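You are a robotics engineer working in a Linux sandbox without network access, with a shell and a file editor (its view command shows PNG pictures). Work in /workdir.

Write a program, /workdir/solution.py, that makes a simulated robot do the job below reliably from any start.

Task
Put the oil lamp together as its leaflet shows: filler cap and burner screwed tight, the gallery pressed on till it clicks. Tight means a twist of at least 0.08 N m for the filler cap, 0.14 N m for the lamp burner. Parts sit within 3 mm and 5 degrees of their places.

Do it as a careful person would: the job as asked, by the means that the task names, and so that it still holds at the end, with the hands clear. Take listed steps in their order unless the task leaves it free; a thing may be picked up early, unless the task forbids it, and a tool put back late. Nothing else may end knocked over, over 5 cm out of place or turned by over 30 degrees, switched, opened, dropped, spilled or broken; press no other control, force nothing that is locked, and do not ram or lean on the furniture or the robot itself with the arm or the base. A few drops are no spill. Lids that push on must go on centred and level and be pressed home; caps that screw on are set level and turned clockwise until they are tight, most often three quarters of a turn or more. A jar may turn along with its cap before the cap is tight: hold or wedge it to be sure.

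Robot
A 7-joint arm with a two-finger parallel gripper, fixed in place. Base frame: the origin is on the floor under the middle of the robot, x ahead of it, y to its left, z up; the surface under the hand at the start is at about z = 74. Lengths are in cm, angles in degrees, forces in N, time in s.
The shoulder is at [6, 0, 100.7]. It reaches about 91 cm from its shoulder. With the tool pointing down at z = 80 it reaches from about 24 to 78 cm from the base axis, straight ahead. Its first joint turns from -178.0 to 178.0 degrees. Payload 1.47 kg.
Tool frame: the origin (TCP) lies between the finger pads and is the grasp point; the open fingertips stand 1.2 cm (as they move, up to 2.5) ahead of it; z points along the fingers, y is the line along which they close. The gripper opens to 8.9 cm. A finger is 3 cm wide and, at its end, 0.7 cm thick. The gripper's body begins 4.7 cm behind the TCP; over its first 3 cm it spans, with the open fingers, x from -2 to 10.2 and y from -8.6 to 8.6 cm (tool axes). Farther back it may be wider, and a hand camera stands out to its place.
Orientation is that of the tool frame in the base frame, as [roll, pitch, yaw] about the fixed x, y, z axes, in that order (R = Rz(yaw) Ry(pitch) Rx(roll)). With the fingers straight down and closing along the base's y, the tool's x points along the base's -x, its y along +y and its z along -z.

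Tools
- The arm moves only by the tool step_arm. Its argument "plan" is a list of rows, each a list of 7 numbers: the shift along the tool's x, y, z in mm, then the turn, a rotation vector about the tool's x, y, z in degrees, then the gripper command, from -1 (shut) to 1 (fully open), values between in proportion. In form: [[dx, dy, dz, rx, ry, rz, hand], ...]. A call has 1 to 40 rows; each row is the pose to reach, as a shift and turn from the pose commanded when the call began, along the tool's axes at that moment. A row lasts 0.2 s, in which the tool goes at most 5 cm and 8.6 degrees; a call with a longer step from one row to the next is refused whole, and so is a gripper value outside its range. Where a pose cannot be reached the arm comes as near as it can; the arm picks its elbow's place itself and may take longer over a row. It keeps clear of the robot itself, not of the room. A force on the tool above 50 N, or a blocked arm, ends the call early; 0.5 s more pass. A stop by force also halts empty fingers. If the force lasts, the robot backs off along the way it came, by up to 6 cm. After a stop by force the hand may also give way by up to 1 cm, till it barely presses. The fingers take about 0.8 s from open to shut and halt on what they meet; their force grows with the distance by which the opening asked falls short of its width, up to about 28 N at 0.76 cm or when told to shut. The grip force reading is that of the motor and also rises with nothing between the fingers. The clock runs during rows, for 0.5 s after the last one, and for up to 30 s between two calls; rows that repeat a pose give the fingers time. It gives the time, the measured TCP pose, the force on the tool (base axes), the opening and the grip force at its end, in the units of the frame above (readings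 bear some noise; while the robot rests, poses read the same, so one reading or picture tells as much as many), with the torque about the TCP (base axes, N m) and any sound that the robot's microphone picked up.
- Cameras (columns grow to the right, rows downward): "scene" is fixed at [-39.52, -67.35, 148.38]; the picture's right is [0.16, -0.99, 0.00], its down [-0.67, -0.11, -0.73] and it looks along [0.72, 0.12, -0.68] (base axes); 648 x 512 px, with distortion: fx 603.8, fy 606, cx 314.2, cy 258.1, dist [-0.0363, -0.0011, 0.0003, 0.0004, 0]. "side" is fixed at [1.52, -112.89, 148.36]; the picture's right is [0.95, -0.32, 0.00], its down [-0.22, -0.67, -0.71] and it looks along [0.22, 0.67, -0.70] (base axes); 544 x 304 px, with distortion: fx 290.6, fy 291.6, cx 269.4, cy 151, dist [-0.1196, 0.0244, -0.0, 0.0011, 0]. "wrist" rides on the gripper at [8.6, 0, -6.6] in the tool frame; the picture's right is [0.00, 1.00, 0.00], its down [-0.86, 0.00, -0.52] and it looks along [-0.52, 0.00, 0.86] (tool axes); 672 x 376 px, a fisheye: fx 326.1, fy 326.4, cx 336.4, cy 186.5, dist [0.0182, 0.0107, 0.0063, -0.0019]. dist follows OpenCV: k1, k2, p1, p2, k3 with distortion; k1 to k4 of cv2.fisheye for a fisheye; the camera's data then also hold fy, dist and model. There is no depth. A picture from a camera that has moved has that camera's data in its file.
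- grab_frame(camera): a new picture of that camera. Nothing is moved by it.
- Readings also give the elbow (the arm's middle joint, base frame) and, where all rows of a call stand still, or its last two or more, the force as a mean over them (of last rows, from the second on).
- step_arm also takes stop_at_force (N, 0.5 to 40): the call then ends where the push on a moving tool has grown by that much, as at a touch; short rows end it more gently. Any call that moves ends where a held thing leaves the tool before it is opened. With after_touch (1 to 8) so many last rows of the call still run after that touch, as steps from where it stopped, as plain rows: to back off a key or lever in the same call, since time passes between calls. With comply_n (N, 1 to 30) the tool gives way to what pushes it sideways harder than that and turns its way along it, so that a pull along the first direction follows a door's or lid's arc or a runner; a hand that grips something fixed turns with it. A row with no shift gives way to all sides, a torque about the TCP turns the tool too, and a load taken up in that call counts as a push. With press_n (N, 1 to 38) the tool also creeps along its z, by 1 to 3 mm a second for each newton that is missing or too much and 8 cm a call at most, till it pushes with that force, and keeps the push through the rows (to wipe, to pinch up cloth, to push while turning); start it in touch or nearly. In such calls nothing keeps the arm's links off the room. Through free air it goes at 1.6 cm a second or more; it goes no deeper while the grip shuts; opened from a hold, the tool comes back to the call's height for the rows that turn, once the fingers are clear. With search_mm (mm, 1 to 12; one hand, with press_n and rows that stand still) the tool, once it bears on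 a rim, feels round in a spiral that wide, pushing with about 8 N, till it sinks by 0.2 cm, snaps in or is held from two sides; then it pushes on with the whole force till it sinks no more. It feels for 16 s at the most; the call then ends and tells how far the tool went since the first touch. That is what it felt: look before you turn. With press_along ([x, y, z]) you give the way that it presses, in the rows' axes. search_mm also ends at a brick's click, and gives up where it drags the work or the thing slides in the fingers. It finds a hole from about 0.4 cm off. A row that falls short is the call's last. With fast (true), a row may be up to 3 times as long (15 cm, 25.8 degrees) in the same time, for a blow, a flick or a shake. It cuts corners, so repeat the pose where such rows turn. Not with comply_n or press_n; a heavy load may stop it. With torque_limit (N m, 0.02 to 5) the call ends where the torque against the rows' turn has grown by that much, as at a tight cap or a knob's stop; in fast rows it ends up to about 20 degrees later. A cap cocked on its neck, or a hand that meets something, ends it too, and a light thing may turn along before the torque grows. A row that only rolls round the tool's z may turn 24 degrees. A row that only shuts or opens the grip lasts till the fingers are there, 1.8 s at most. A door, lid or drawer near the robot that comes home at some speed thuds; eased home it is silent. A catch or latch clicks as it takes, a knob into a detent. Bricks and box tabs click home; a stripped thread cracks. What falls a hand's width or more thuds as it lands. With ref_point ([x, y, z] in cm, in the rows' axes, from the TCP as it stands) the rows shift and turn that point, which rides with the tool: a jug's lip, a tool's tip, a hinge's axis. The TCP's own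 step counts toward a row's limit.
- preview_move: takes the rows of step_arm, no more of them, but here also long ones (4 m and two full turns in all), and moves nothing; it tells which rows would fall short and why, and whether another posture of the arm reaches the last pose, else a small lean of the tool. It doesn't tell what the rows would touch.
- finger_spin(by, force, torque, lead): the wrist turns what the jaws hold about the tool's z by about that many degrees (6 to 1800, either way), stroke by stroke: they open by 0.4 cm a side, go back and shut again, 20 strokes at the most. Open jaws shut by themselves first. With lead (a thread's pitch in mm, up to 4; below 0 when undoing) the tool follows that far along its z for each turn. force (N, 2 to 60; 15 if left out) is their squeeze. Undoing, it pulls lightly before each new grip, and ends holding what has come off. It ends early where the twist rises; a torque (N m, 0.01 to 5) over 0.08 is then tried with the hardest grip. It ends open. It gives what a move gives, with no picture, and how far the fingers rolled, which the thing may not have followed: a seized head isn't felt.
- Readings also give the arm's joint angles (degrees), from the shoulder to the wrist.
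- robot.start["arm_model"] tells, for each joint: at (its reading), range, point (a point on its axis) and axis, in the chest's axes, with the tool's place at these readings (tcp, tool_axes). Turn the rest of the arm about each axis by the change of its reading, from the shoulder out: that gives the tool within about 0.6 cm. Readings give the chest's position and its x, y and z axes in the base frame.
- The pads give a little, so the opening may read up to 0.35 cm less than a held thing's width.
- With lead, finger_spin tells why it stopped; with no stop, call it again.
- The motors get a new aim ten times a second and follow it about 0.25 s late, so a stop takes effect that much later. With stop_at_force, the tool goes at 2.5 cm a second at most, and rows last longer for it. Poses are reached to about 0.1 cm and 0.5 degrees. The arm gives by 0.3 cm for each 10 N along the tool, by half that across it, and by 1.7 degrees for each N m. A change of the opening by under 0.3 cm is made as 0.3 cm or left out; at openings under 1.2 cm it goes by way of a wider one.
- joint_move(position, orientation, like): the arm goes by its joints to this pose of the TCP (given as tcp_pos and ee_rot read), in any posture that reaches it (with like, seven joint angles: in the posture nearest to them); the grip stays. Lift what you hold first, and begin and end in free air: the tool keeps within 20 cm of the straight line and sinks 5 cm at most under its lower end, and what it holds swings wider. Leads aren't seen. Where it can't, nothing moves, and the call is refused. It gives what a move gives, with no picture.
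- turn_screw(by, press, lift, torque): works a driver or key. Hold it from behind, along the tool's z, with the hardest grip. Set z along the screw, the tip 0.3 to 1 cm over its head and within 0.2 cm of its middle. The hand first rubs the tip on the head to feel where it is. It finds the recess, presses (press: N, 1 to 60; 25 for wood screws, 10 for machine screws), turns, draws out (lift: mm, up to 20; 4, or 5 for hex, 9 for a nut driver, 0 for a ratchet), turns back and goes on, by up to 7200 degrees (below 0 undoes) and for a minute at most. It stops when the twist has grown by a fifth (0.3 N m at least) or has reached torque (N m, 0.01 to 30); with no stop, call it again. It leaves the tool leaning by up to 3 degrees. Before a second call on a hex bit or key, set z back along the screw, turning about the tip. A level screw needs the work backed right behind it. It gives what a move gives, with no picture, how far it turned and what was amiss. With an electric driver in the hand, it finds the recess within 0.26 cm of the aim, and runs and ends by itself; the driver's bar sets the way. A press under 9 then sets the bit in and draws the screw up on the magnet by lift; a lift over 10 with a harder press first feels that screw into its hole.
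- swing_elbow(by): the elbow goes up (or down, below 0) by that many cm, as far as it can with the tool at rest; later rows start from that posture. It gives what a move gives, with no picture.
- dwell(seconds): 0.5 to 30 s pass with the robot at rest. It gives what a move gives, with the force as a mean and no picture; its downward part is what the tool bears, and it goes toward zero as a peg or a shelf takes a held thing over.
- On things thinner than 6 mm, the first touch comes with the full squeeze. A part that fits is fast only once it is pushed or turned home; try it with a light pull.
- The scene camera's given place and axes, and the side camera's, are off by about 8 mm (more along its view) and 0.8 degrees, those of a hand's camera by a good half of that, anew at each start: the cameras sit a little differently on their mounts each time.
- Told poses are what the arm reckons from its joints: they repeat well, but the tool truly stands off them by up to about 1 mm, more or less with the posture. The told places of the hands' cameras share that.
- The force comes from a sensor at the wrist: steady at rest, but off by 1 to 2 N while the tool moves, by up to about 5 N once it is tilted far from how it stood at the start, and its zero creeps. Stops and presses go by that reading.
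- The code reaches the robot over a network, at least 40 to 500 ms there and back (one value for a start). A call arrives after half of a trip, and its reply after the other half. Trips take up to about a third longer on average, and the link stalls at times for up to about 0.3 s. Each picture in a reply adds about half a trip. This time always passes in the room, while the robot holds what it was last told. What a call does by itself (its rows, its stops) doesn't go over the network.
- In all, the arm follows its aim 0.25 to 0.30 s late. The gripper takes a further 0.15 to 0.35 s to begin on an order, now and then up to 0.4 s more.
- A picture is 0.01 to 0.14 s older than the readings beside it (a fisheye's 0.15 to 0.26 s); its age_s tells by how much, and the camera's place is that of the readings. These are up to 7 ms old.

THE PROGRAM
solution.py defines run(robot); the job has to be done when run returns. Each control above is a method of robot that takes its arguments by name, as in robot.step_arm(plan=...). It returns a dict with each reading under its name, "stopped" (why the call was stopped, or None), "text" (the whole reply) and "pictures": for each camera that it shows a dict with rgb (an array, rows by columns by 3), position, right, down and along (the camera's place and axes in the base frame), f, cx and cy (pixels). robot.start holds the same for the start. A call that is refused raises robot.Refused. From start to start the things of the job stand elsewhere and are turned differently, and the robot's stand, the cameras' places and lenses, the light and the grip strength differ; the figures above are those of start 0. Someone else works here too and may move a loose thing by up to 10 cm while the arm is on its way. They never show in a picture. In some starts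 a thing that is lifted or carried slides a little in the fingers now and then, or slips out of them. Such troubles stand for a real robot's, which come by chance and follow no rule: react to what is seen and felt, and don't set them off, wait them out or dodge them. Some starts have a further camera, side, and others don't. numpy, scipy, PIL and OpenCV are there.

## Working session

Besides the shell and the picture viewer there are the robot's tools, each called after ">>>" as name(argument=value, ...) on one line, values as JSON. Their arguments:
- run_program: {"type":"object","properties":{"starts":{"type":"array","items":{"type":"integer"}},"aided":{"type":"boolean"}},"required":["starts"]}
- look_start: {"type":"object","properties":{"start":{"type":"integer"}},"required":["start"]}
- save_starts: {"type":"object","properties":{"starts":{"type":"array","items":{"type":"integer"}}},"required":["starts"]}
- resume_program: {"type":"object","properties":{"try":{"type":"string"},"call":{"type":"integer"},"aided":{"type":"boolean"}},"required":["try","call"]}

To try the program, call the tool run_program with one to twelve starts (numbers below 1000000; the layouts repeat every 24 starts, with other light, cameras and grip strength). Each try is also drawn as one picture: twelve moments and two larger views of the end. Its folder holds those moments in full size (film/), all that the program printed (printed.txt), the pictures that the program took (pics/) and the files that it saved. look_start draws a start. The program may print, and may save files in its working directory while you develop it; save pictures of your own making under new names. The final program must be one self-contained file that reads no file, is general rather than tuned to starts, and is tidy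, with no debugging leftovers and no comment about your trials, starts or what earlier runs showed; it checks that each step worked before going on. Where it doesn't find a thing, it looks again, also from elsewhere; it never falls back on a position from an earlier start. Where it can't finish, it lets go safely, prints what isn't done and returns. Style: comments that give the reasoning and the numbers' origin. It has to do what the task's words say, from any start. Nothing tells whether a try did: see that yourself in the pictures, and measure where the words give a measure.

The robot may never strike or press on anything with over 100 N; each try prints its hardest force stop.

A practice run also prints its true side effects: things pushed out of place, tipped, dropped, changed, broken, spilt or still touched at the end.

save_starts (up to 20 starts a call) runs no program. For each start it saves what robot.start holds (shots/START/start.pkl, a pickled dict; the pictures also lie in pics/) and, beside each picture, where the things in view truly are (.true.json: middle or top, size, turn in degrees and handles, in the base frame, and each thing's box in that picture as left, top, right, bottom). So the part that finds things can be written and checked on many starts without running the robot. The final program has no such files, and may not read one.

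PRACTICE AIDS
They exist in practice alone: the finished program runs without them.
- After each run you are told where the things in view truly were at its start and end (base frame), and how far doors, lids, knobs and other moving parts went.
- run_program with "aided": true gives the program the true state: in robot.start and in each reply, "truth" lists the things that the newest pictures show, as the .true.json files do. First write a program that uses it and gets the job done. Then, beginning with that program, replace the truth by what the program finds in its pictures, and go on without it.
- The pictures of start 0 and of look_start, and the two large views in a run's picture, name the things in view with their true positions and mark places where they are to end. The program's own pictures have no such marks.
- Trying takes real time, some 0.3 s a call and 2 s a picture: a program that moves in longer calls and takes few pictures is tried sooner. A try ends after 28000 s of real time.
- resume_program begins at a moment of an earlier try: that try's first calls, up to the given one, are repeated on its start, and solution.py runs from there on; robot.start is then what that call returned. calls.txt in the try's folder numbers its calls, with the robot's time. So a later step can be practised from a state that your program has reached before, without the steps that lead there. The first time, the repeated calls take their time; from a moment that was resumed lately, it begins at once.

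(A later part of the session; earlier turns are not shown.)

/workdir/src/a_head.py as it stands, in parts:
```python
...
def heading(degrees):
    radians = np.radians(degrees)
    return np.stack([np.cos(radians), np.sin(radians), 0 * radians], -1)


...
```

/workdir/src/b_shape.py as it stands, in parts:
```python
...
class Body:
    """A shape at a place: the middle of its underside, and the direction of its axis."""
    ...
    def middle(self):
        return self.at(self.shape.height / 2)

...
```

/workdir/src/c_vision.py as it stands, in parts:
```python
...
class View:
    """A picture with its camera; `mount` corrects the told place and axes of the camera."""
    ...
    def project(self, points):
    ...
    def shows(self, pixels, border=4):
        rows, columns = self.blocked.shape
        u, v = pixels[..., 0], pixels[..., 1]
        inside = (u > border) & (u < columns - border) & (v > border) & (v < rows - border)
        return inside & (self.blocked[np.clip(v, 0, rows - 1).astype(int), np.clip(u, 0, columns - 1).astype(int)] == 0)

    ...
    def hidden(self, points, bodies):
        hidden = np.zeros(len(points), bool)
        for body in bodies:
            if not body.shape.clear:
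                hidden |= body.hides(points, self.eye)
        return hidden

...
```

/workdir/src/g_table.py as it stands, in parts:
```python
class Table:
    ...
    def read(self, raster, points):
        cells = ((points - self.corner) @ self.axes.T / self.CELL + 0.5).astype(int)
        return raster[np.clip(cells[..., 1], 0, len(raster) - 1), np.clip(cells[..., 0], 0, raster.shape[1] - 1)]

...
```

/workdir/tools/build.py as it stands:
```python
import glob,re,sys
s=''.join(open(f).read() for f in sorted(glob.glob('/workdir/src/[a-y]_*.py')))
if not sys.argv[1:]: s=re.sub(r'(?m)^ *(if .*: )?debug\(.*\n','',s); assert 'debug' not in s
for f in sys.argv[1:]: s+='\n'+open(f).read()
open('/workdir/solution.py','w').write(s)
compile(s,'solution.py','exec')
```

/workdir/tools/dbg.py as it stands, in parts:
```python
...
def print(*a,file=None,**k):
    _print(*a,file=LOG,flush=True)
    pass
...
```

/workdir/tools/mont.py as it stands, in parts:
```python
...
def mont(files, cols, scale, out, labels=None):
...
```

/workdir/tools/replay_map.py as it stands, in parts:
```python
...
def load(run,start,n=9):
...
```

```bash
cd /workdir; cat > solution.py <<'E'
def run(robot):
    def show(tag, d):
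        print(tag, d.get('tcp_pos'), d.get('gripper_width'), d.get('force'), d.get('stopped'), [(t['centre'], t['tilt']) for t in d.get('truth') or [] if 'spreader' in t['name']])
    show('start', robot.start)
    show('pic', robot.grab_frame(camera='wrist'))
    show('dwell', robot.dwell(seconds=0.5))
    show('pic', robot.grab_frame(camera='wrist'))
E
```

```text
(no output)
```

>>> resume_program(try="049_start217", call=272, aided=true)

```text
start 217: the program ran to its end; ended at 500 s after 3 calls; force stops 0; side effects: none; picture: runs/054_start217/film.png
truly, at the start (base frame, cm): lamp font middle [65.9, -4.7, 80.8], turned -162.0 degrees; tube wick middle [73.4, 13.8, 77.0], turned 68.0 degrees; shade ring middle [71.1, 29.6, 75.9], turned 86.0 degrees; flame spreader middle [51.7, 22.6, 76.7], turned 163.0 degrees; lamp chimney middle [51.3, -37.4, 82.2], turned 69.0 degrees; lamp shade middle [71.3, -25.5, 79.5], turned -20.0 degrees; dust cover middle [67.2, -42.6, 76.4], turned 97.0 degrees; filler cap middle [57.5, 26.0, 75.9], turned 156.0 degrees; lamp burner middle [51.8, 33.6, 77.3], turned 118.0 degrees; chimney gallery middle [64.7, 14.2, 76.5], turned -81.0 degrees
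truly, at the end (base frame, cm): lamp font middle [65.8, -4.7, 80.8], turned -162.0 degrees; tube wick middle [65.8, -4.7, 85.8], turned 59.0 degrees; shade ring middle [65.7, -4.8, 85.1], turned 34.0 degrees; flame spreader middle [52.6, 14.9, 75.8], turned -175.0 degrees; lamp chimney middle [51.3, -37.4, 82.2], turned 69.0 degrees; lamp shade middle [71.3, -25.5, 79.5], turned -20.0 degrees; dust cover middle [67.2, -42.6, 76.4], turned 97.0 degrees; filler cap middle [61.3, -6.1, 83.1], turned 146.0 degrees; lamp burner middle [65.8, -4.7, 85.0], turned 83.0 degrees; chimney gallery middle [65.8, -4.7, 86.1], turned -93.0 degrees; burner board middle [62.6, 23.2, 75.3], turned -95.0 degrees; treat puzzle leaflet middle [91.9, 20.0, 87.3], turned -90.0 degrees
start [51.72, 22.71, 83.52] 3.12 [-0.2, 0.5, 1.0] None [([52.6, 14.9, 75.8], 77)]
pic None None None None [([52.6, 14.9, 75.8], 77)]
dwell [51.73, 22.71, 83.54] 3.12 [-0.2, 0.6, 1.0] None [([52.6, 14.9, 75.8], 77)]
pic None None None None [([52.6, 14.9, 75.8], 77)]
```

```bash
cd /workdir; python3 tools/build.py; md5sum solution.py
```

```text
71d898dc06fab2c9c8b10264824f92f5  solution.py
```

>>> run_program(starts=[217,224,225,226,227,228,229,230,231,232,233,234])

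```text
start 217: the program ran to its end; ended at 726 s after 391 calls; force stops 0; side effects: none; picture: runs/055_start217/film.png
truly, at the start (base frame, cm): lamp font middle [65.9, -4.7, 80.8], turned -162.0 degrees; tube wick middle [73.4, 13.8, 77.0], turned 68.0 degrees; shade ring middle [71.1, 29.6, 75.9], turned 86.0 degrees; flame spreader middle [51.7, 22.6, 76.7], turned 163.0 degrees; lamp chimney middle [51.3, -37.4, 82.2], turned 69.0 degrees; lamp shade middle [71.3, -25.5, 79.5], turned -20.0 degrees; dust cover middle [67.2, -42.6, 76.4], turned 97.0 degrees; filler cap middle [57.5, 26.0, 75.9], turned 156.0 degrees; lamp burner middle [51.8, 33.6, 77.3], turned 118.0 degrees; chimney gallery middle [64.7, 14.2, 76.5], turned -81.0 degrees
truly, at the end (base frame, cm): lamp font middle [65.8, -4.7, 80.8], turned -163.0 degrees; tube wick middle [65.8, -4.7, 85.8], turned 51.0 degrees; shade ring middle [65.8, -4.6, 85.1], turned 35.0 degrees; flame spreader middle [65.8, -4.7, 87.7], turned 134.0 degrees; lamp chimney middle [65.9, -4.7, 93.3], turned 103.0 degrees; lamp shade middle [65.9, -4.7, 89.5], turned -91.0 degrees; dust cover middle [65.9, -4.7, 101.2], turned 129.0 degrees; filler cap middle [61.3, -6.1, 83.1], turned 141.0 degrees; lamp burner middle [65.8, -4.7, 85.0], turned 83.0 degrees; chimney gallery middle [65.8, -4.7, 86.1], turned -96.0 degrees
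The lamp is together.

start 224: the program ran to its end; ended at 803 s after 436 calls; force stops 0; side effects: none; picture: runs/055_start224/film.png
truly, at the start (base frame, cm): lamp font middle [56.2, 43.0, 80.8], turned 33.0 degrees; tube wick middle [19.4, 60.8, 77.0], turned -71.0 degrees; shade ring middle [35.4, 64.9, 75.9], turned -52.0 degrees; flame spreader middle [44.9, 58.5, 76.7], turned 90.0 degrees; lamp chimney middle [73.1, 8.1, 82.2], turned -79.0 degrees; lamp shade middle [75.5, 31.8, 79.5], turned -69.0 degrees; dust cover middle [62.3, 17.5, 76.4], turned 63.0 degrees; filler cap middle [25.1, 61.6, 75.9], turned 175.0 degrees; lamp burner middle [29.5, 49.9, 77.3], turned 51.0 degrees; chimney gallery middle [40.5, 53.6, 76.5], turned 152.0 degrees
truly, at the end (base frame, cm): lamp font middle [53.6, 40.9, 80.8], turned 34.0 degrees; tube wick middle [53.6, 41.0, 85.8], turned -110.0 degrees; shade ring middle [53.6, 40.9, 85.1], turned -105.0 degrees; flame spreader middle [53.6, 41.0, 87.7], turned 84.0 degrees; lamp chimney middle [53.5, 40.9, 93.3], turned -80.0 degrees; lamp shade middle [53.6, 41.0, 89.6], turned -45.0 degrees; dust cover middle [53.6, 41.0, 101.2], turned 90.0 degrees; filler cap middle [57.5, 43.5, 83.1], turned -176.0 degrees; lamp burner middle [53.6, 40.9, 85.0], turned 36.0 degrees; chimney gallery middle [53.6, 40.9, 86.1], turned 133.0 degrees
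The lamp is together.

start 225: the program ran to its end; ended at 753 s after 451 calls; force stops 0; side effects: none; picture: runs/055_start225/film.png
truly, at the start (base frame, cm): lamp font middle [69.1, -15.1, 80.8], turned 6.0 degrees; tube wick middle [57.8, 9.1, 77.0], turned 145.0 degrees; shade ring middle [67.7, 23.5, 75.9], turned -16.0 degrees; flame spreader middle [56.1, 23.4, 75.8], turned 6.0 degrees; lamp chimney middle [59.6, -53.0, 82.2], turned -119.0 degrees; lamp shade middle [70.5, -34.0, 79.5], turned -173.0 degrees; dust cover middle [51.6, -39.9, 76.4], turned 99.0 degrees; filler cap middle [76.7, 6.8, 75.9], turned 117.0 degrees; lamp burner middle [56.5, 0.2, 77.3], turned -171.0 degrees; chimney gallery middle [53.3, 17.3, 76.5], turned -39.0 degrees; shade board middle [64.5, -41.5, 74.5], turned -87.0 degrees
truly, at the end (base frame, cm): lamp font middle [69.1, -15.1, 80.8], turned 6.0 degrees; tube wick middle [69.2, -15.1, 85.8], turned 121.0 degrees; shade ring middle [69.2, -15.0, 85.1], turned -90.0 degrees; flame spreader middle [69.2, -15.1, 87.7], turned 138.0 degrees; lamp chimney middle [69.1, -15.1, 93.3], turned -89.0 degrees; lamp shade middle [69.2, -15.1, 89.6], turned -173.0 degrees; dust cover middle [69.2, -15.2, 101.2], turned 130.0 degrees; lamp burner middle [69.1, -15.1, 85.0], turned -174.0 degrees; chimney gallery middle [69.1, -15.1, 86.1], turned -85.0 degrees; burner board middle [64.7, 9.4, 75.3], turned -93.0 degrees
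The lamp is together.

start 226: the program ran to its end; ended at 692 s after 407 calls; force stops 0; side effects: none; picture: runs/055_start226/film.png
truly, at the start (base frame, cm): lamp font middle [66.7, -2.2, 80.8], turned -88.0 degrees; tube wick middle [77.0, 12.1, 77.0], turned 27.0 degrees; shade ring middle [69.0, 25.5, 75.9], turned -90.0 degrees; flame spreader middle [58.1, 32.3, 76.7], turned 8.0 degrees; lamp chimney middle [56.5, -38.2, 82.2], turned 22.0 degrees; lamp shade middle [58.1, -22.0, 79.5], turned 121.0 degrees; dust cover middle [70.7, -35.5, 76.4], turned 173.0 degrees; filler cap middle [54.3, 33.2, 75.9], turned -1.0 degrees; lamp burner middle [52.9, 14.0, 77.3], turned 75.0 degrees; chimney gallery middle [56.1, 22.7, 76.5], turned 135.0 degrees; shade board middle [65.9, -28.4, 74.5], turned -83.0 degrees
truly, at the end (base frame, cm): lamp font middle [66.7, -2.3, 80.8], turned -89.0 degrees; tube wick middle [66.6, -2.3, 85.8], turned 8.0 degrees; shade ring middle [66.7, -2.3, 85.1], turned -117.0 degrees; flame spreader middle [66.7, -2.3, 87.7], turned -29.0 degrees; lamp chimney middle [66.7, -2.3, 93.3], turned 63.0 degrees; lamp shade middle [66.7, -2.2, 89.6], turned 136.0 degrees; dust cover middle [66.8, -2.3, 101.2], turned -159.0 degrees; filler cap middle [66.7, -7.0, 83.0], turned -60.0 degrees; lamp burner middle [66.7, -2.3, 85.0], turned 66.0 degrees; chimney gallery middle [66.7, -2.3, 86.1], turned 116.0 degrees; burner board middle [64.5, 20.0, 75.3], turned -90.0 degrees
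The lamp is together.

start 227: the program ran to its end; ended at 934 s after 491 calls; force stops 0; side effects: none; picture: runs/055_start227/film.png
truly, at the start (base frame, cm): lamp font middle [70.6, -3.9, 80.8], turned 60.0 degrees; tube wick middle [57.0, 33.9, 77.0], turned 49.0 degrees; shade ring middle [69.4, 33.4, 75.9], turned -17.0 degrees; flame spreader middle [58.7, 13.2, 76.7], turned 123.0 degrees; lamp chimney middle [72.3, -34.4, 82.2], turned -60.0 degrees; lamp shade middle [69.2, -21.6, 79.5], turned 166.0 degrees; dust cover middle [51.6, -28.4, 75.9], turned -60.0 degrees; filler cap middle [64.8, 18.9, 75.9], turned 174.0 degrees; lamp burner middle [50.5, 13.1, 77.1], turned -142.0 degrees; chimney gallery middle [65.0, 11.5, 76.5], turned -90.0 degrees
truly, at the end (base frame, cm): lamp font middle [70.6, -3.9, 80.8], turned 60.0 degrees; tube wick middle [70.6, -3.8, 85.8], turned 14.0 degrees; shade ring middle [70.6, -3.9, 85.1], turned -14.0 degrees; flame spreader middle [70.6, -3.8, 87.7], turned 97.0 degrees; lamp chimney middle [70.6, -3.9, 93.3], turned -40.0 degrees; lamp shade middle [70.6, -3.9, 89.5], turned -178.0 degrees; dust cover middle [70.7, -3.9, 101.2], turned 121.0 degrees; lamp burner middle [70.6, -3.9, 85.0], turned -116.0 degrees; chimney gallery middle [70.6, -3.9, 86.1], turned -101.0 degrees; burner board middle [64.5, 20.0, 75.3], turned -90.0 degrees
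burner: it slipped out of the fingers
The lamp is together.

start 228: the program ran to its end; ended at 747 s after 424 calls; force stops 0; side effects: none; picture: runs/055_start228/film.png
truly, at the start (base frame, cm): lamp font middle [68.3, -21.5, 80.8], turned -81.0 degrees; tube wick middle [52.9, 11.5, 77.0], turned -87.0 degrees; shade ring middle [73.0, 14.7, 75.9], turned 7.0 degrees; flame spreader middle [57.2, 13.8, 76.7], turned -62.0 degrees; lamp chimney middle [54.2, -57.5, 82.2], turned 98.0 degrees; lamp shade middle [67.1, -46.1, 79.5], turned 174.0 degrees; dust cover middle [54.6, -47.1, 76.4], turned -51.0 degrees; filler cap middle [61.7, 16.7, 75.9], turned -79.0 degrees; lamp burner middle [52.7, 2.7, 77.3], turned 83.0 degrees; chimney gallery middle [66.4, -0.8, 76.5], turned 42.0 degrees; burner board middle [64.5, 5.9, 75.3], turned -90.0 degrees
truly, at the end (base frame, cm): lamp font middle [68.3, -21.5, 80.8], turned -81.0 degrees; tube wick middle [68.4, -21.5, 85.8], turned -116.0 degrees; shade ring middle [68.4, -21.5, 85.1], turned -20.0 degrees; flame spreader middle [68.3, -21.5, 87.7], turned -102.0 degrees; lamp chimney middle [68.3, -21.6, 93.3], turned 135.0 degrees; lamp shade middle [68.5, -21.6, 89.6], turned -170.0 degrees; dust cover middle [68.4, -21.6, 101.2], turned -25.0 degrees; filler cap middle [69.1, -26.1, 83.1], turned -154.0 degrees; lamp burner middle [68.3, -21.5, 85.0], turned 71.0 degrees; chimney gallery middle [68.3, -21.5, 86.1], turned 20.0 degrees; burner board middle [64.5, 5.9, 75.3], turned -90.0 degrees
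The lamp is together.

start 229: the program ran to its end; ended at 721 s after 406 calls; force stops 0; side effects: none; picture: runs/055_start229/film.png
truly, at the start (base frame, cm): lamp font middle [34.2, -55.5, 80.8], turned -22.0 degrees; tube wick middle [57.5, -23.2, 77.0], turned -153.0 degrees; shade ring middle [64.6, -36.6, 75.9], turned -118.0 degrees; flame spreader middle [49.5, -29.9, 76.7], turned -58.0 degrees; lamp chimney middle [0.6, -76.0, 82.2], turned 63.0 degrees; lamp shade middle [23.8, -80.6, 79.5], turned 134.0 degrees; dust cover middle [11.0, -64.2, 76.4], turned -52.0 degrees; filler cap middle [55.0, -27.5, 75.9], turned -108.0 degrees; lamp burner middle [40.4, -31.8, 77.1], turned -81.0 degrees; chimney gallery middle [49.9, -43.2, 76.5], turned 26.0 degrees; shade board middle [17.1, -73.9, 74.5], turned -137.0 degrees
truly, at the end (base frame, cm): lamp font middle [34.3, -55.4, 80.8], turned -20.0 degrees; tube wick middle [34.3, -55.4, 85.8], turned 172.0 degrees; shade ring middle [34.3, -55.4, 85.1], turned -159.0 degrees; flame spreader middle [34.3, -55.4, 87.7], turned -85.0 degrees; lamp chimney middle [34.3, -55.5, 93.3], turned 103.0 degrees; lamp shade middle [34.3, -55.4, 89.6], turned 147.0 degrees; dust cover middle [34.3, -55.5, 101.2], turned -24.0 degrees; filler cap middle [38.7, -57.0, 83.1], turned 176.0 degrees; lamp burner middle [34.3, -55.4, 85.0], turned -29.0 degrees; chimney gallery middle [34.3, -55.4, 86.1], turned 10.0 degrees
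The lamp is together.

start 230: the program ran to its end; ended at 776 s after 439 calls; force stops 0; side effects: none; picture: runs/055_start230/film.png
truly, at the start (base frame, cm): lamp font middle [67.9, -15.2, 80.8], turned 115.0 degrees; tube wick middle [56.2, 9.5, 77.0], turned 121.0 degrees; shade ring middle [71.3, 17.5, 75.9], turned -106.0 degrees; flame spreader middle [55.8, 23.4, 75.9], turned -177.0 degrees; lamp chimney middle [56.5, -40.3, 82.2], turned -103.0 degrees; lamp shade middle [70.7, -42.8, 79.5], turned 143.0 degrees; dust cover middle [50.7, -50.0, 75.9], turned -91.0 degrees; filler cap middle [53.8, 17.2, 75.9], turned 132.0 degrees; lamp burner middle [55.1, 0.8, 77.3], turned -123.0 degrees; chimney gallery middle [65.0, 1.5, 76.5], turned -90.0 degrees; shade board middle [64.3, -39.9, 74.5], turned -87.0 degrees
truly, at the end (base frame, cm): lamp font middle [67.8, -15.2, 80.8], turned 115.0 degrees; tube wick middle [67.8, -15.1, 85.8], turned 98.0 degrees; shade ring middle [67.8, -15.2, 85.1], turned -151.0 degrees; flame spreader middle [67.9, -15.2, 87.7], turned 168.0 degrees; lamp chimney middle [67.8, -15.2, 93.3], turned -80.0 degrees; lamp shade middle [67.9, -15.1, 89.6], turned 169.0 degrees; dust cover middle [67.8, -15.2, 101.2], turned 25.0 degrees; lamp burner middle [67.8, -15.2, 85.0], turned -134.0 degrees; chimney gallery middle [67.8, -15.2, 86.1], turned -104.0 degrees; burner board middle [64.5, 10.0, 75.3], turned -90.0 degrees
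The lamp is together.

start 231: the program ran to its end; ended at 1315 s after 648 calls; force stops 0; side effects: none; picture: runs/055_start231/film.png
truly, at the start (base frame, cm): lamp font middle [42.9, -57.0, 80.8], turned 123.0 degrees; tube wick middle [47.2, -26.8, 77.0], turned 144.0 degrees; shade ring middle [64.4, -33.0, 75.9], turned -131.0 degrees; flame spreader middle [53.9, -24.3, 76.7], turned -107.0 degrees; lamp chimney middle [9.8, -76.5, 82.2], turned -126.0 degrees; lamp shade middle [27.5, -73.4, 79.5], turned 49.0 degrees; dust cover middle [17.0, -57.1, 76.4], turned 125.0 degrees; filler cap middle [60.3, -18.3, 75.9], turned 0.0 degrees; lamp burner middle [43.9, -33.8, 77.3], turned -4.0 degrees; chimney gallery middle [55.0, -42.7, 76.5], turned 82.0 degrees; burner board middle [57.3, -34.2, 75.3], turned -131.0 degrees; treat puzzle leaflet middle [75.6, -54.4, 87.3], turned -135.0 degrees
truly, at the end (base frame, cm): lamp font middle [42.8, -57.0, 80.8], turned 123.0 degrees; tube wick middle [42.9, -57.1, 85.8], turned 108.0 degrees; shade ring middle [42.8, -57.1, 85.1], turned 177.0 degrees; flame spreader middle [42.9, -57.0, 87.7], turned -165.0 degrees; lamp chimney middle [42.8, -57.0, 93.3], turned -104.0 degrees; lamp shade middle [42.8, -57.0, 89.6], turned 57.0 degrees; dust cover middle [42.8, -57.1, 101.2], turned 153.0 degrees; filler cap middle [40.3, -53.1, 83.1], turned -11.0 degrees; lamp burner middle [42.8, -57.0, 85.0], turned -32.0 degrees; chimney gallery middle [42.8, -57.0, 86.1], turned 62.0 degrees; burner board middle [57.3, -34.2, 75.3], turned -131.0 degrees
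shade ring: it slipped out of the fingers
shade ring: it slipped out of the fingers
shade ring: it slipped out of the fingers
chimney: it slipped out of the fingers
The lamp is together.

start 232: the program ran to its end; ended at 693 s after 374 calls; force stops 0; side effects: none; picture: runs/055_start232/film.png
truly, at the start (base frame, cm): lamp font middle [45.3, -49.3, 80.8], turned -48.0 degrees; tube wick middle [62.9, -21.3, 77.0], turned 172.0 degrees; shade ring middle [73.3, -28.8, 75.9], turned 39.0 degrees; flame spreader middle [45.2, -30.6, 76.7], turned 79.0 degrees; lamp chimney middle [13.1, -69.4, 82.2], turned 131.0 degrees; lamp shade middle [27.5, -62.1, 79.5], turned -58.0 degrees; dust cover middle [10.1, -62.8, 76.4], turned -78.0 degrees; filler cap middle [55.1, -34.5, 75.9], turned -44.0 degrees; lamp burner middle [53.9, -24.0, 77.3], turned 32.0 degrees; chimney gallery middle [63.3, -37.4, 76.5], turned -20.0 degrees
truly, at the end (base frame, cm): lamp font middle [45.3, -49.3, 80.8], turned -47.0 degrees; tube wick middle [45.4, -49.3, 85.8], turned 152.0 degrees; shade ring middle [45.4, -49.3, 85.1], turned -33.0 degrees; flame spreader middle [45.4, -49.3, 87.7], turned 76.0 degrees; lamp chimney middle [45.3, -49.4, 93.3], turned 176.0 degrees; lamp shade middle [45.4, -49.3, 89.6], turned -129.0 degrees; dust cover middle [45.4, -49.4, 101.2], turned -32.0 degrees; lamp burner middle [45.3, -49.3, 85.0], turned 14.0 degrees; chimney gallery middle [45.3, -49.3, 86.1], turned -37.0 degrees; burner board middle [59.1, -31.6, 75.3], turned -134.0 degrees
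The lamp is together.

start 233: the program ran to its end; ended at 945 s after 548 calls; force stops 0; side effects: none; picture: runs/055_start233/film.png
truly, at the start (base frame, cm): lamp font middle [64.4, -6.0, 80.8], turned -99.0 degrees; tube wick middle [52.8, 22.4, 77.0], turned -94.0 degrees; shade ring middle [70.1, 23.9, 75.9], turned 110.0 degrees; flame spreader middle [69.9, 12.1, 76.7], turned 102.0 degrees; lamp chimney middle [62.1, -43.1, 82.2], turned -3.0 degrees; lamp shade middle [71.9, -31.1, 79.5], turned -114.0 degrees; dust cover middle [52.4, -37.1, 76.4], turned -150.0 degrees; filler cap middle [50.8, 35.7, 75.1], turned -157.0 degrees; lamp burner middle [54.4, 12.7, 77.3], turned -95.0 degrees; chimney gallery middle [63.3, 10.4, 76.5], turned -95.0 degrees
truly, at the end (base frame, cm): lamp font middle [64.4, -6.0, 80.8], turned -99.0 degrees; tube wick middle [64.4, -6.0, 85.8], turned -129.0 degrees; shade ring middle [64.5, -6.0, 85.1], turned 86.0 degrees; flame spreader middle [64.5, -6.0, 87.7], turned 79.0 degrees; lamp chimney middle [64.4, -6.0, 93.3], turned 40.0 degrees; lamp shade middle [64.4, -6.1, 89.6], turned 8.0 degrees; dust cover middle [64.5, -6.0, 101.2], turned -120.0 degrees; filler cap middle [63.7, -10.6, 83.0], turned 135.0 degrees; lamp burner middle [64.4, -6.0, 85.0], turned -99.0 degrees; chimney gallery middle [64.4, -6.0, 86.1], turned -136.0 degrees; burner board middle [63.4, 19.0, 75.3], turned -95.0 degrees
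shade: it slipped out of the fingers
dust cover: it slipped out of the fingers
The lamp is together.

start 234: the program ran to its end; ended at 1218 s after 703 calls; force stops 0; side effects: none; picture: runs/055_start234/film.png
truly, at the start (base frame, cm): lamp font middle [43.9, -59.5, 80.8], turned 136.0 degrees; tube wick middle [58.0, -22.6, 77.0], turned 114.0 degrees; shade ring middle [68.5, -32.7, 75.9], turned 110.0 degrees; flame spreader middle [60.1, -48.1, 76.7], turned -6.0 degrees; lamp chimney middle [5.9, -67.3, 82.2], turned -159.0 degrees; lamp shade middle [18.1, -79.0, 79.5], turned -26.0 degrees; dust cover middle [11.7, -61.6, 76.4], turned 40.0 degrees; filler cap middle [52.4, -15.7, 74.9], turned -120.0 degrees; lamp burner middle [40.7, -30.4, 77.1], turned 79.0 degrees; chimney gallery middle [50.6, -41.3, 76.5], turned -135.0 degrees; burner board middle [56.2, -35.0, 75.3], turned -135.0 degrees
truly, at the end (base frame, cm): lamp font middle [41.8, -56.6, 80.8], turned 134.0 degrees; tube wick middle [41.8, -56.6, 85.8], turned 96.0 degrees; shade ring middle [41.8, -56.6, 85.1], turned 80.0 degrees; flame spreader middle [41.9, -56.6, 87.7], turned -18.0 degrees; lamp chimney middle [41.8, -56.6, 93.3], turned -131.0 degrees; lamp shade middle [41.8, -56.5, 89.6], turned 2.0 degrees; dust cover middle [41.9, -56.7, 101.2], turned 62.0 degrees; filler cap middle [38.6, -53.2, 83.1], turned 121.0 degrees; lamp burner middle [41.8, -56.6, 85.0], turned 162.0 degrees; chimney gallery middle [41.8, -56.6, 86.1], turned -150.0 degrees; burner board middle [56.2, -35.0, 75.3], turned -135.0 degrees
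filler cap: it doesn't come to lie so that it can be put on
wick: it is no longer where it was seen
The lamp is together.
```

```bash
cd /workdir; md5sum solution.py runs/055_start*/solution.py | awk '{print $1}' | sort | uniq -c; cp solution.py /tmp/final_v2.py
cat > tools/capcheck.py <<'E'
# the last wrist pictures in which the cap's true seat is in plain sight, with the seat's outline drawn in
import sys
sys.argv=sys.argv[:1]
exec(open('/workdir/tools/replay_map.py').read())
sys.path.insert(0,'tools'); from mont import mont
ENDS={225:(69.1,-15.1,6),227:(70.6,-3.9,60),230:(67.8,-15.2,115),232:(45.3,-49.3,-47)}
ims=[];lb=[]
for k,(x,y,yaw) in ENDS.items():
    font=Body(FONT.shape,[x,y,TABLE]); cap=Body(CAP.shape,font.at(CAP.seat)+NECK_OFFSET*heading(yaw))
    lamp=[font]+[Body(p.shape,font.at(p.seat)) for p in (BURNER,RING,GALLERY,SHADE)]
    good=[]
    for f in sorted(glob.glob(f'/workdir/runs/055_start{k}/pics/*_wrist.png'))[25:]:
        d=json.load(open(f[:-4]+'.json')); d['rgb']=np.array(Image.open(f).convert('RGB')); v=View(d)
        px=v.project(cap.middle)
        if v.shows(px,40) and px[1]<260 and np.linalg.norm(v.eye-cap.middle)<32 and not v.hidden(cap.middle[None],lamp[:-1])[0]:
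            good.append((f,px,v.hidden(cap.middle[None],lamp[-1:])[0]))
    print(k,[(g[0][-13:-10],bool(g[2])) for g in good])
    for f,px,_ in good[-8:]:
        im=cv2.imread(f); u,w=map(int,px); c=cv2.resize(im[w-40:w+40,u-40:u+40],None,fx=2.2,fy=2.2,interpolation=cv2.INTER_CUBIC)
        cv2.circle(c,(88,88),48,(255,0,255),1); ims.append(c); lb.append(f'{k}/{f[-13:-10]}')
    while len(ims)%8: ims.append(np.zeros_like(ims[0])); lb.append('')
mont(ims,8,1,'/workdir/v/caps.png',lb)
E
python3 tools/capcheck.py
```

```text
     13 71d898dc06fab2c9c8b10264824f92f5
225 [('180', True), ('183', True), ('190', True), ('235', True), ('262', True), ('266', True), ('272', True), ('302', True), ('305', True), ('311', True), ('325', True), ('377', True), ('380', True), ('387', True), ('403', True), ('406', True), ('413', True), ('483', True), ('486', True)]
227 [('169', True), ('172', True), ('179', True), ('219', True), ('225', False), ('239', True), ('277', True), ('281', True), ('287', True), ('329', True), ('358', True), ('361', True), ('367', True), ('382', True), ('385', True), ('391', True), ('405', True), ('420', True), ('423', True), ('431', True), ('447', True), ('450', True), ('457', True), ('528', True), ('531', True)]
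230 [('181', True), ('184', True), ('192', True), ('238', True), ('281', True), ('284', True), ('292', True), ('304', True), ('363', True), ('366', True), ('374', True), ('391', False), ('394', False), ('400', False)]
232 [('180', True), ('183', True), ('190', True), ('234', True), ('251', True), ('255', True), ('261', True), ('277', True), ('280', True), ('288', True), ('302', True), ('317', True), ('320', True), ('328', True), ('344', True), ('348', True), ('354', True), ('405', True), ('408', True)]
```

View /workdir/v/caps.png

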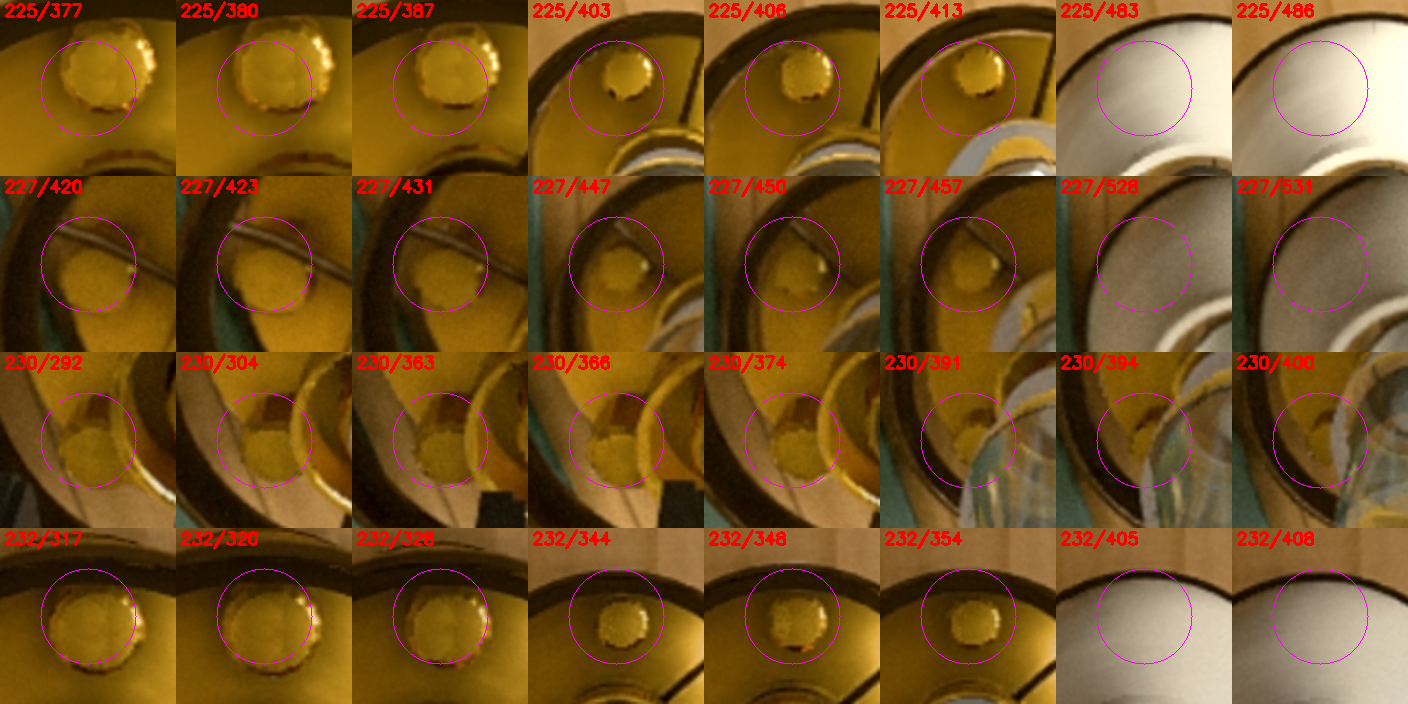

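View /workdir/runs/055_start233/film.png

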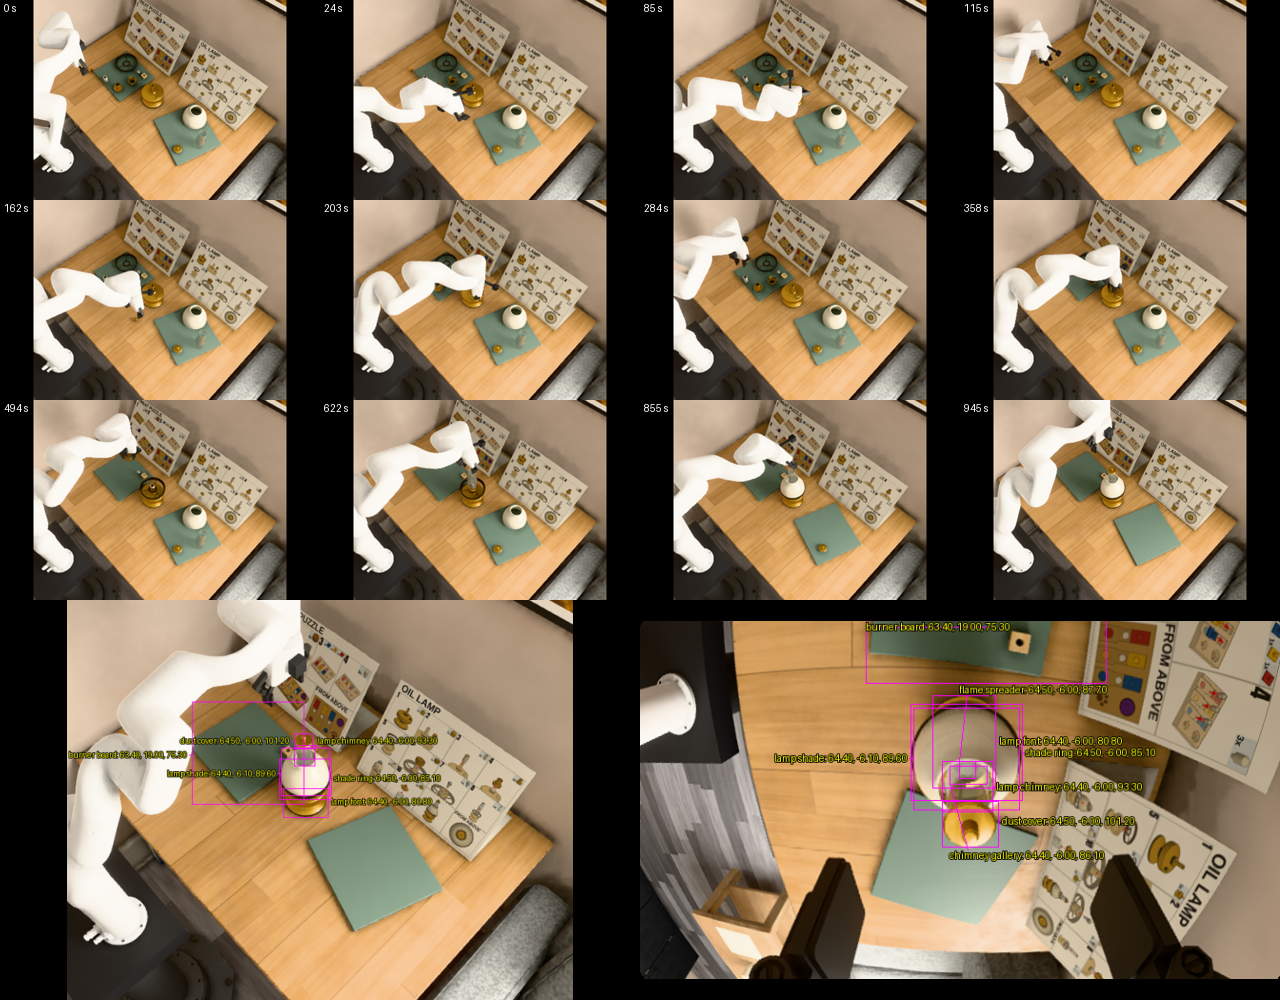

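```bash
cd /workdir; ls runs/055_start234/pics/*_wrist.png | xargs -n1 basename | cut -c1-3 | head -90 | tr '\n' ' '; cat > tools/x10.py <<'E'
import sys,glob,json,cv2,numpy as np
sys.path.insert(0,'tools'); from mont import mont
fs=sorted(glob.glob('runs/055_start234/pics/*_wrist.png'))
for i,f in enumerate(fs[:85]):
    d=json.load(open(f[:-4]+'.json'))
    if i>24: print(f[-13:-10],np.round(d['position']).astype(int).tolist(),np.round(d['along'],1).tolist(),end='; ')
sel=fs[27:63]
mont(sel,6,0.36,'v/a.png',[f[-13:-10] for f in sel])
E
python3 tools/x10.py
```

```text
000 006 009 013 016 020 023 027 030 034 039 044 050 055 060 076 080 084 087 090 094 097 101 104 109 113 119 126 132 136 141 146 152 162 168 172 177 182 187 196 202 206 211 216 220 230 235 240 245 250 254 264 269 273 278 283 289 302 305 308 311 314 317 321 324 327 331 334 339 346 351 355 359 365 371 374 380 427 433 439 442 445 448 451 454 457 460 464 468 472 113 [33, -55, 113] [0.3, -0.0, -0.9]; 119 [45, -48, 113] [-0.1, -0.3, -0.9]; 126 [54, -7, 92] [-0.1, -0.5, -0.9]; 132 [48, -24, 92] [0.2, 0.4, -0.9]; 136 [62, -19, 91] [-0.5, 0.2, -0.9]; 141 [53, -1, 83] [-0.0, -0.9, -0.5]; 146 [53, -4, 83] [-0.0, -0.9, -0.5]; 152 [33, -47, 89] [0.1, 0.3, -0.9]; 162 [38, -38, 92] [-0.4, -0.3, -0.9]; 168 [23, -47, 92] [0.4, 0.2, -0.9]; 172 [36, -53, 92] [-0.3, 0.4, -0.9]; 177 [22, -53, 83] [0.6, 0.6, -0.5]; 182 [24, -51, 83] [0.6, 0.6, -0.5]; 187 [33, -47, 89] [0.1, 0.3, -0.9]; 196 [38, -38, 92] [-0.4, -0.3, -0.9]; 202 [23, -47, 92] [0.4, 0.2, -0.9]; 206 [36, -53, 92] [-0.3, 0.4, -0.9]; 211 [23, -54, 83] [0.6, 0.6, -0.5]; 216 [24, -52, 83] [0.6, 0.6, -0.5]; 220 [33, -47, 89] [0.1, 0.3, -0.9]; 230 [38, -38, 92] [-0.4, -0.3, -0.9]; 235 [23, -47, 92] [0.4, 0.2, -0.9]; 240 [36, -52, 92] [-0.3, 0.4, -0.9]; 245 [22, -53, 83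] [0.7, 0.6, -0.5]; 250 [24, -51, 83] [0.7, 0.6, -0.5]; 254 [33, -47, 89] [0.1, 0.3, -0.9]; 264 [38, -38, 92] [-0.4, -0.3, -0.9]; 269 [23, -47, 92] [0.4, 0.2, -0.9]; 273 [36, -53, 92] [-0.3, 0.4, -0.9]; 278 [27, -56, 83] [0.3, 0.8, -0.5]; 283 [28, -54, 83] [0.3, 0.8, -0.5]; 289 [33, -47, 90] [0.1, 0.3, -0.9]; 302 [-3, -48, 112] [-0.0, 0.0, -1.0]; 305 [5, -62, 112] [-0.0, -0.1, -1.0]; 308 [13, -49, 112] [-0.0, 0.0, -1.0]; 311 [24, -59, 112] [0.0, -0.1, -1.0]; 314 [27, -44, 112] [-0.0, 0.0, -1.0]; 317 [41, -51, 112] [0.0, -0.1, -1.0]; 321 [40, -35, 112] [-0.0, 0.0, -1.0]; 324 [55, -38, 112] [0.1, -0.0, -1.0]; 327 [49, -23, 112] [-0.0, 0.0, -1.0]; 331 [35, -46, 112] [0.2, -0.4, -0.9]; 334 [33, -55, 113] [0.3, -0.0, -0.9]; 339 [45, -48, 113] [-0.1, -0.3, -0.9]; 346 [38, -39, 92] [-0.4, -0.3, -0.9]; 351 [22, -47, 92] [0.4, 0.2, -0.9]; 355 [36, -53, 91] [-0.3, 0.5, -0.9]; 359 [42, -37, 85] [-0.7, -0.4, -0.6]; 365 [40, -38, 84] [-0.7, -0.4, -0.6]; 371 [36, -49, 96] [0.3, -0.5, -0.8]; 374 [36, -49, 96] [0.3, -0.5, -0.8]; 380 [34, -45, 96] [0.3, -0.5, -0.8]; 427 [47, -53, 96] [-0.5, 0.0, -0.9]; 433 [65, -27, 90] [-0.4, 0.3, -0.9]; 439 [51, -20, 112] [-0.0, 0.0, -1.0]; 442 [58, -33, 112] [0.1, -0.0, -1.0]; 445 [43, -33, 112] [-0.0, 0.0, -1.0]; 448 [45, -48, 112] [0.0, -0.0, -1.0]; 451 [31, -42, 112] [-0.0, 0.0, -1.0]; 454 [29, -58, 112] [0.0, -0.1, -1.0]; 
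```

View /workdir/v/a.png

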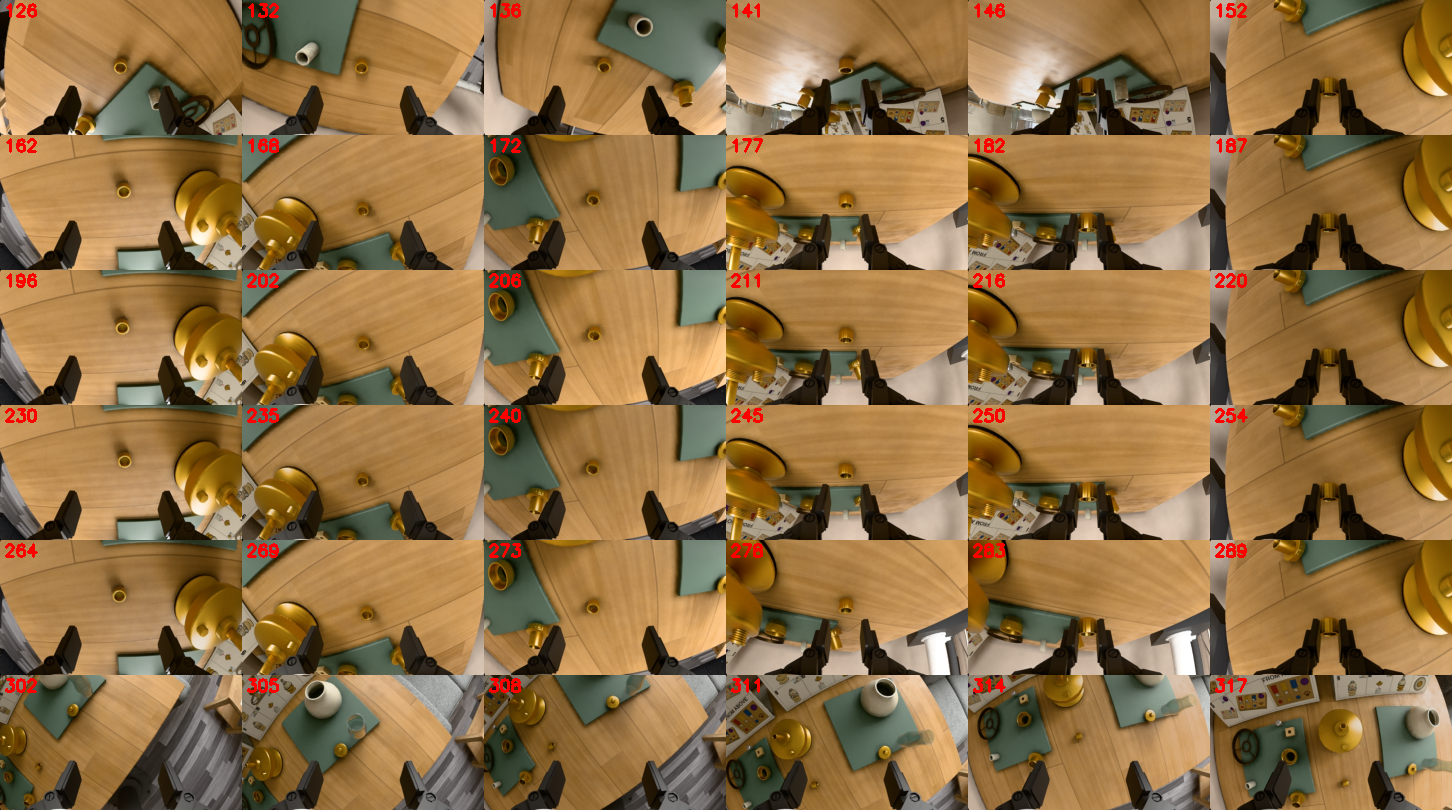

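```bash
cd /workdir; grep -n "debug(" src/j_work.py src/k_job.py | cut -c1-170; python3 - <<'E'
exec(open('/tmp/final_v2.py').read())
for p in LEAFLET_ORDER:
    s=p.shape
    # centre of mass of the solid of revolution
    g=(s.gaps<=0.021); r=np.arange(g.shape[1])*s.CELL; z=np.arange(g.shape[0])*s.CELL-s.HALO
    m=g*r; print(p.name,'rests',sorted(s.rests),'squat',s.radius>s.height/2,'com',round((m.sum(1)@z)/m.sum(),2),'h',s.height)
E
grep -l "flip\|tilt 180" runs/04[5-7]_*/log.txt 2>/dev/null | head -30; grep -h "plan cap\|plan cover" runs/04[3-7]_*/log.txt | grep -v "tilt 0/0" | head -30
```

```text
src/j_work.py:111:        debug("hover", part, body, score)
src/j_work.py:119:            debug("blocked", part, None, (arm.p - p) @ R, arm.force, arm.stopped[:80], arm.q)
src/j_work.py:126:        debug("grip", part, None, arm.width)
src/j_work.py:147:        debug("pinch", part, None, angle(R[:, 2], -UP), angle(turned[:, 2], -UP), spare.middle)
src/j_work.py:175:        debug("held", self.part, body, support([body], [view], self.table.others(self.part)), R.T @ (body.middle - self.carried.middle), angle(body.axis
src/k_job.py:50:        debug("font", FONT, table.bodies[FONT], support([font], best_views(self.views, font.at(15), (), 4)), self.mount)
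src/k_job.py:67:        debug("sight", FONT, lamp[0].moved(np.eye(3), shift), score, shift)
src/k_job.py:90:            debug("font", FONT, table.bodies[FONT], azimuth(table.bodies[NECK].base - table.bodies[FONT].base))
src/k_job.py:106:            debug("plan", FONT, None, azimuth(held.axis[[2, 0]] * [-1, 1]), held.base, angle(R[:, 2], -UP), spot.base - font.base)
src/k_job.py:133:            debug("detect", part, body, score)
src/k_job.py:165:            debug("inspect", part, body, score)
src/k_job.py:196:            debug("plan", part, None, direct, azimuth(held.axis[[2, 0]] * [-1, 1]), held.base, angle(R[:, 2], -UP))
src/k_job.py:212:            debug("host", part.host, table.bodies[part.host], support([table.bodies[part.host]], views, others), table.bodies[part.host].base - host.base
src/k_job.py:242:            debug("lower", part, self.carried, above - seat, arm.force, arm.stopped[:30])
src/k_job.py:255:            if abs(self.carried.base[2] - self.seat(part, above).base[2]) > 0.01: debug("ease", part, self.carried, self.carried.base[2] - self.seat(part
src/k_job.py:317:                        debug("inch", None, None, twist, azimuth(arm.R[:, 0]), arm.force, arm.stopped[:30])
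src/k_job.py:323:            debug("stroke", part, None, turned, stroke, arm.twist - idle, arm.p - p, arm.force, arm.stopped[:50])
src/k_job.py:350:                debug("press", part, None, force, arm.p - p, arm.width, arm.force, arm.stopped[:60], arm.heard)
src/k_job.py:375:        debug("sits", part, body, score, body.base - seat.base, body.tilt, len(views))
filler cap rests [0, 90, 180] squat True com 1.04 h 1.8
wick rests [0, 90, 180] squat False com 1.98 h 3.97
burner rests [0, 81, 109, 180] squat True com 1.75 h 4.66
shade ring rests [0, 9, 90, 180] squat True com 1.03 h 1.98
gallery rests [0, 60, 90, 180] squat True com 1.53 h 2.95
flame spreader rests [0, 78, 90, 180] squat False com 2.15 h 3.4
chimney rests [0, 85, 95, 180] squat False com 6.69 h 14.5
shade rests [0, 102, 118, 180] squat True com 3.96 h 9.0
dust cover rests [0, 44, 132, 164] squat True com 0.87 h 2.8
runs/046_start141/log.txt
runs/046_start162/log.txt
runs/046_start166/log.txt
 88  324s plan cap True -30.00 [-0.4   0.    2.79] 59.64
160  460s plan cap False 150.00 [-0.4  0.   1.8] 30.00
194  548s plan cap True -30.00 [-0.4   0.    2.79] 59.47
355  802s plan cap True -30.00 [-0.4   0.    2.79] 59.97
 82  164s plan cap True 0.00 [-0.4  0.   2.7] 0.00
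461  932s plan cover True 0.00 [0.  0.  3.8] 0.00
 46   72s plan cap True 10.00 [-0.54  0.    2.88] 10.00
 46   70s plan cap True 0.00 [-0.4  0.   2.7] 0.00
412  843s plan cover True 10.00 [-0.73  0.    3.97] 10.00
 46   69s plan cap True 0.00 [-0.4  0.   2.7] 0.00
493  969s plan cover True 10.00 [-0.73  0.    3.97] 10.00
 46   60s plan cap True -10.00 [0.54 0.   2.88] 10.00
416  720s plan cover True 10.00 [-0.73  0.    3.97] 10.00
 61  116s plan cap False 150.00 [-0.4  0.   1.8] 30.00
 93  191s plan cap False 150.00 [-0.4  0.   1.8] 30.00
124  264s plan cap False 150.00 [-0.4  0.   1.8] 30.00
155  338s plan cap False 150.00 [-0.4  0.   1.8] 30.00
186  412s plan cap True 50.00 [-0.21  0.    2.81] 40.47
504  964s plan cover True 0.00 [0.  0.  3.8] 0.00
 44   74s plan cap True -10.00 [0.54 0.   2.88] 10.00
486 1010s plan cover True 0.00 [0.  0.  3.8] 0.00
 64  112s plan cap True 0.00 [-0.4  0.   2.7] 0.00
398  659s plan cover True 0.00 [0.  0.  3.8] 0.00
453  733s plan cover True 20.00 [-1.85  0.    3.88] 20.00
 47   60s plan cap True 20.00 [-1.07  0.    3.05] 20.00
434  742s plan cover True 10.00 [-0.73  0.    3.97] 10.00
 59  117s plan cap False 80.00 [-1.59  0.    2.24] 9.57
 94  180s plan cap True -10.00 [0.54 0.   2.88] 10.00
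395  761s plan cover True 0.00 [0.  0.  3.8] 0.00
114  170s plan cap False 150.00 [-0.4  0.   1.8] 30.00
```

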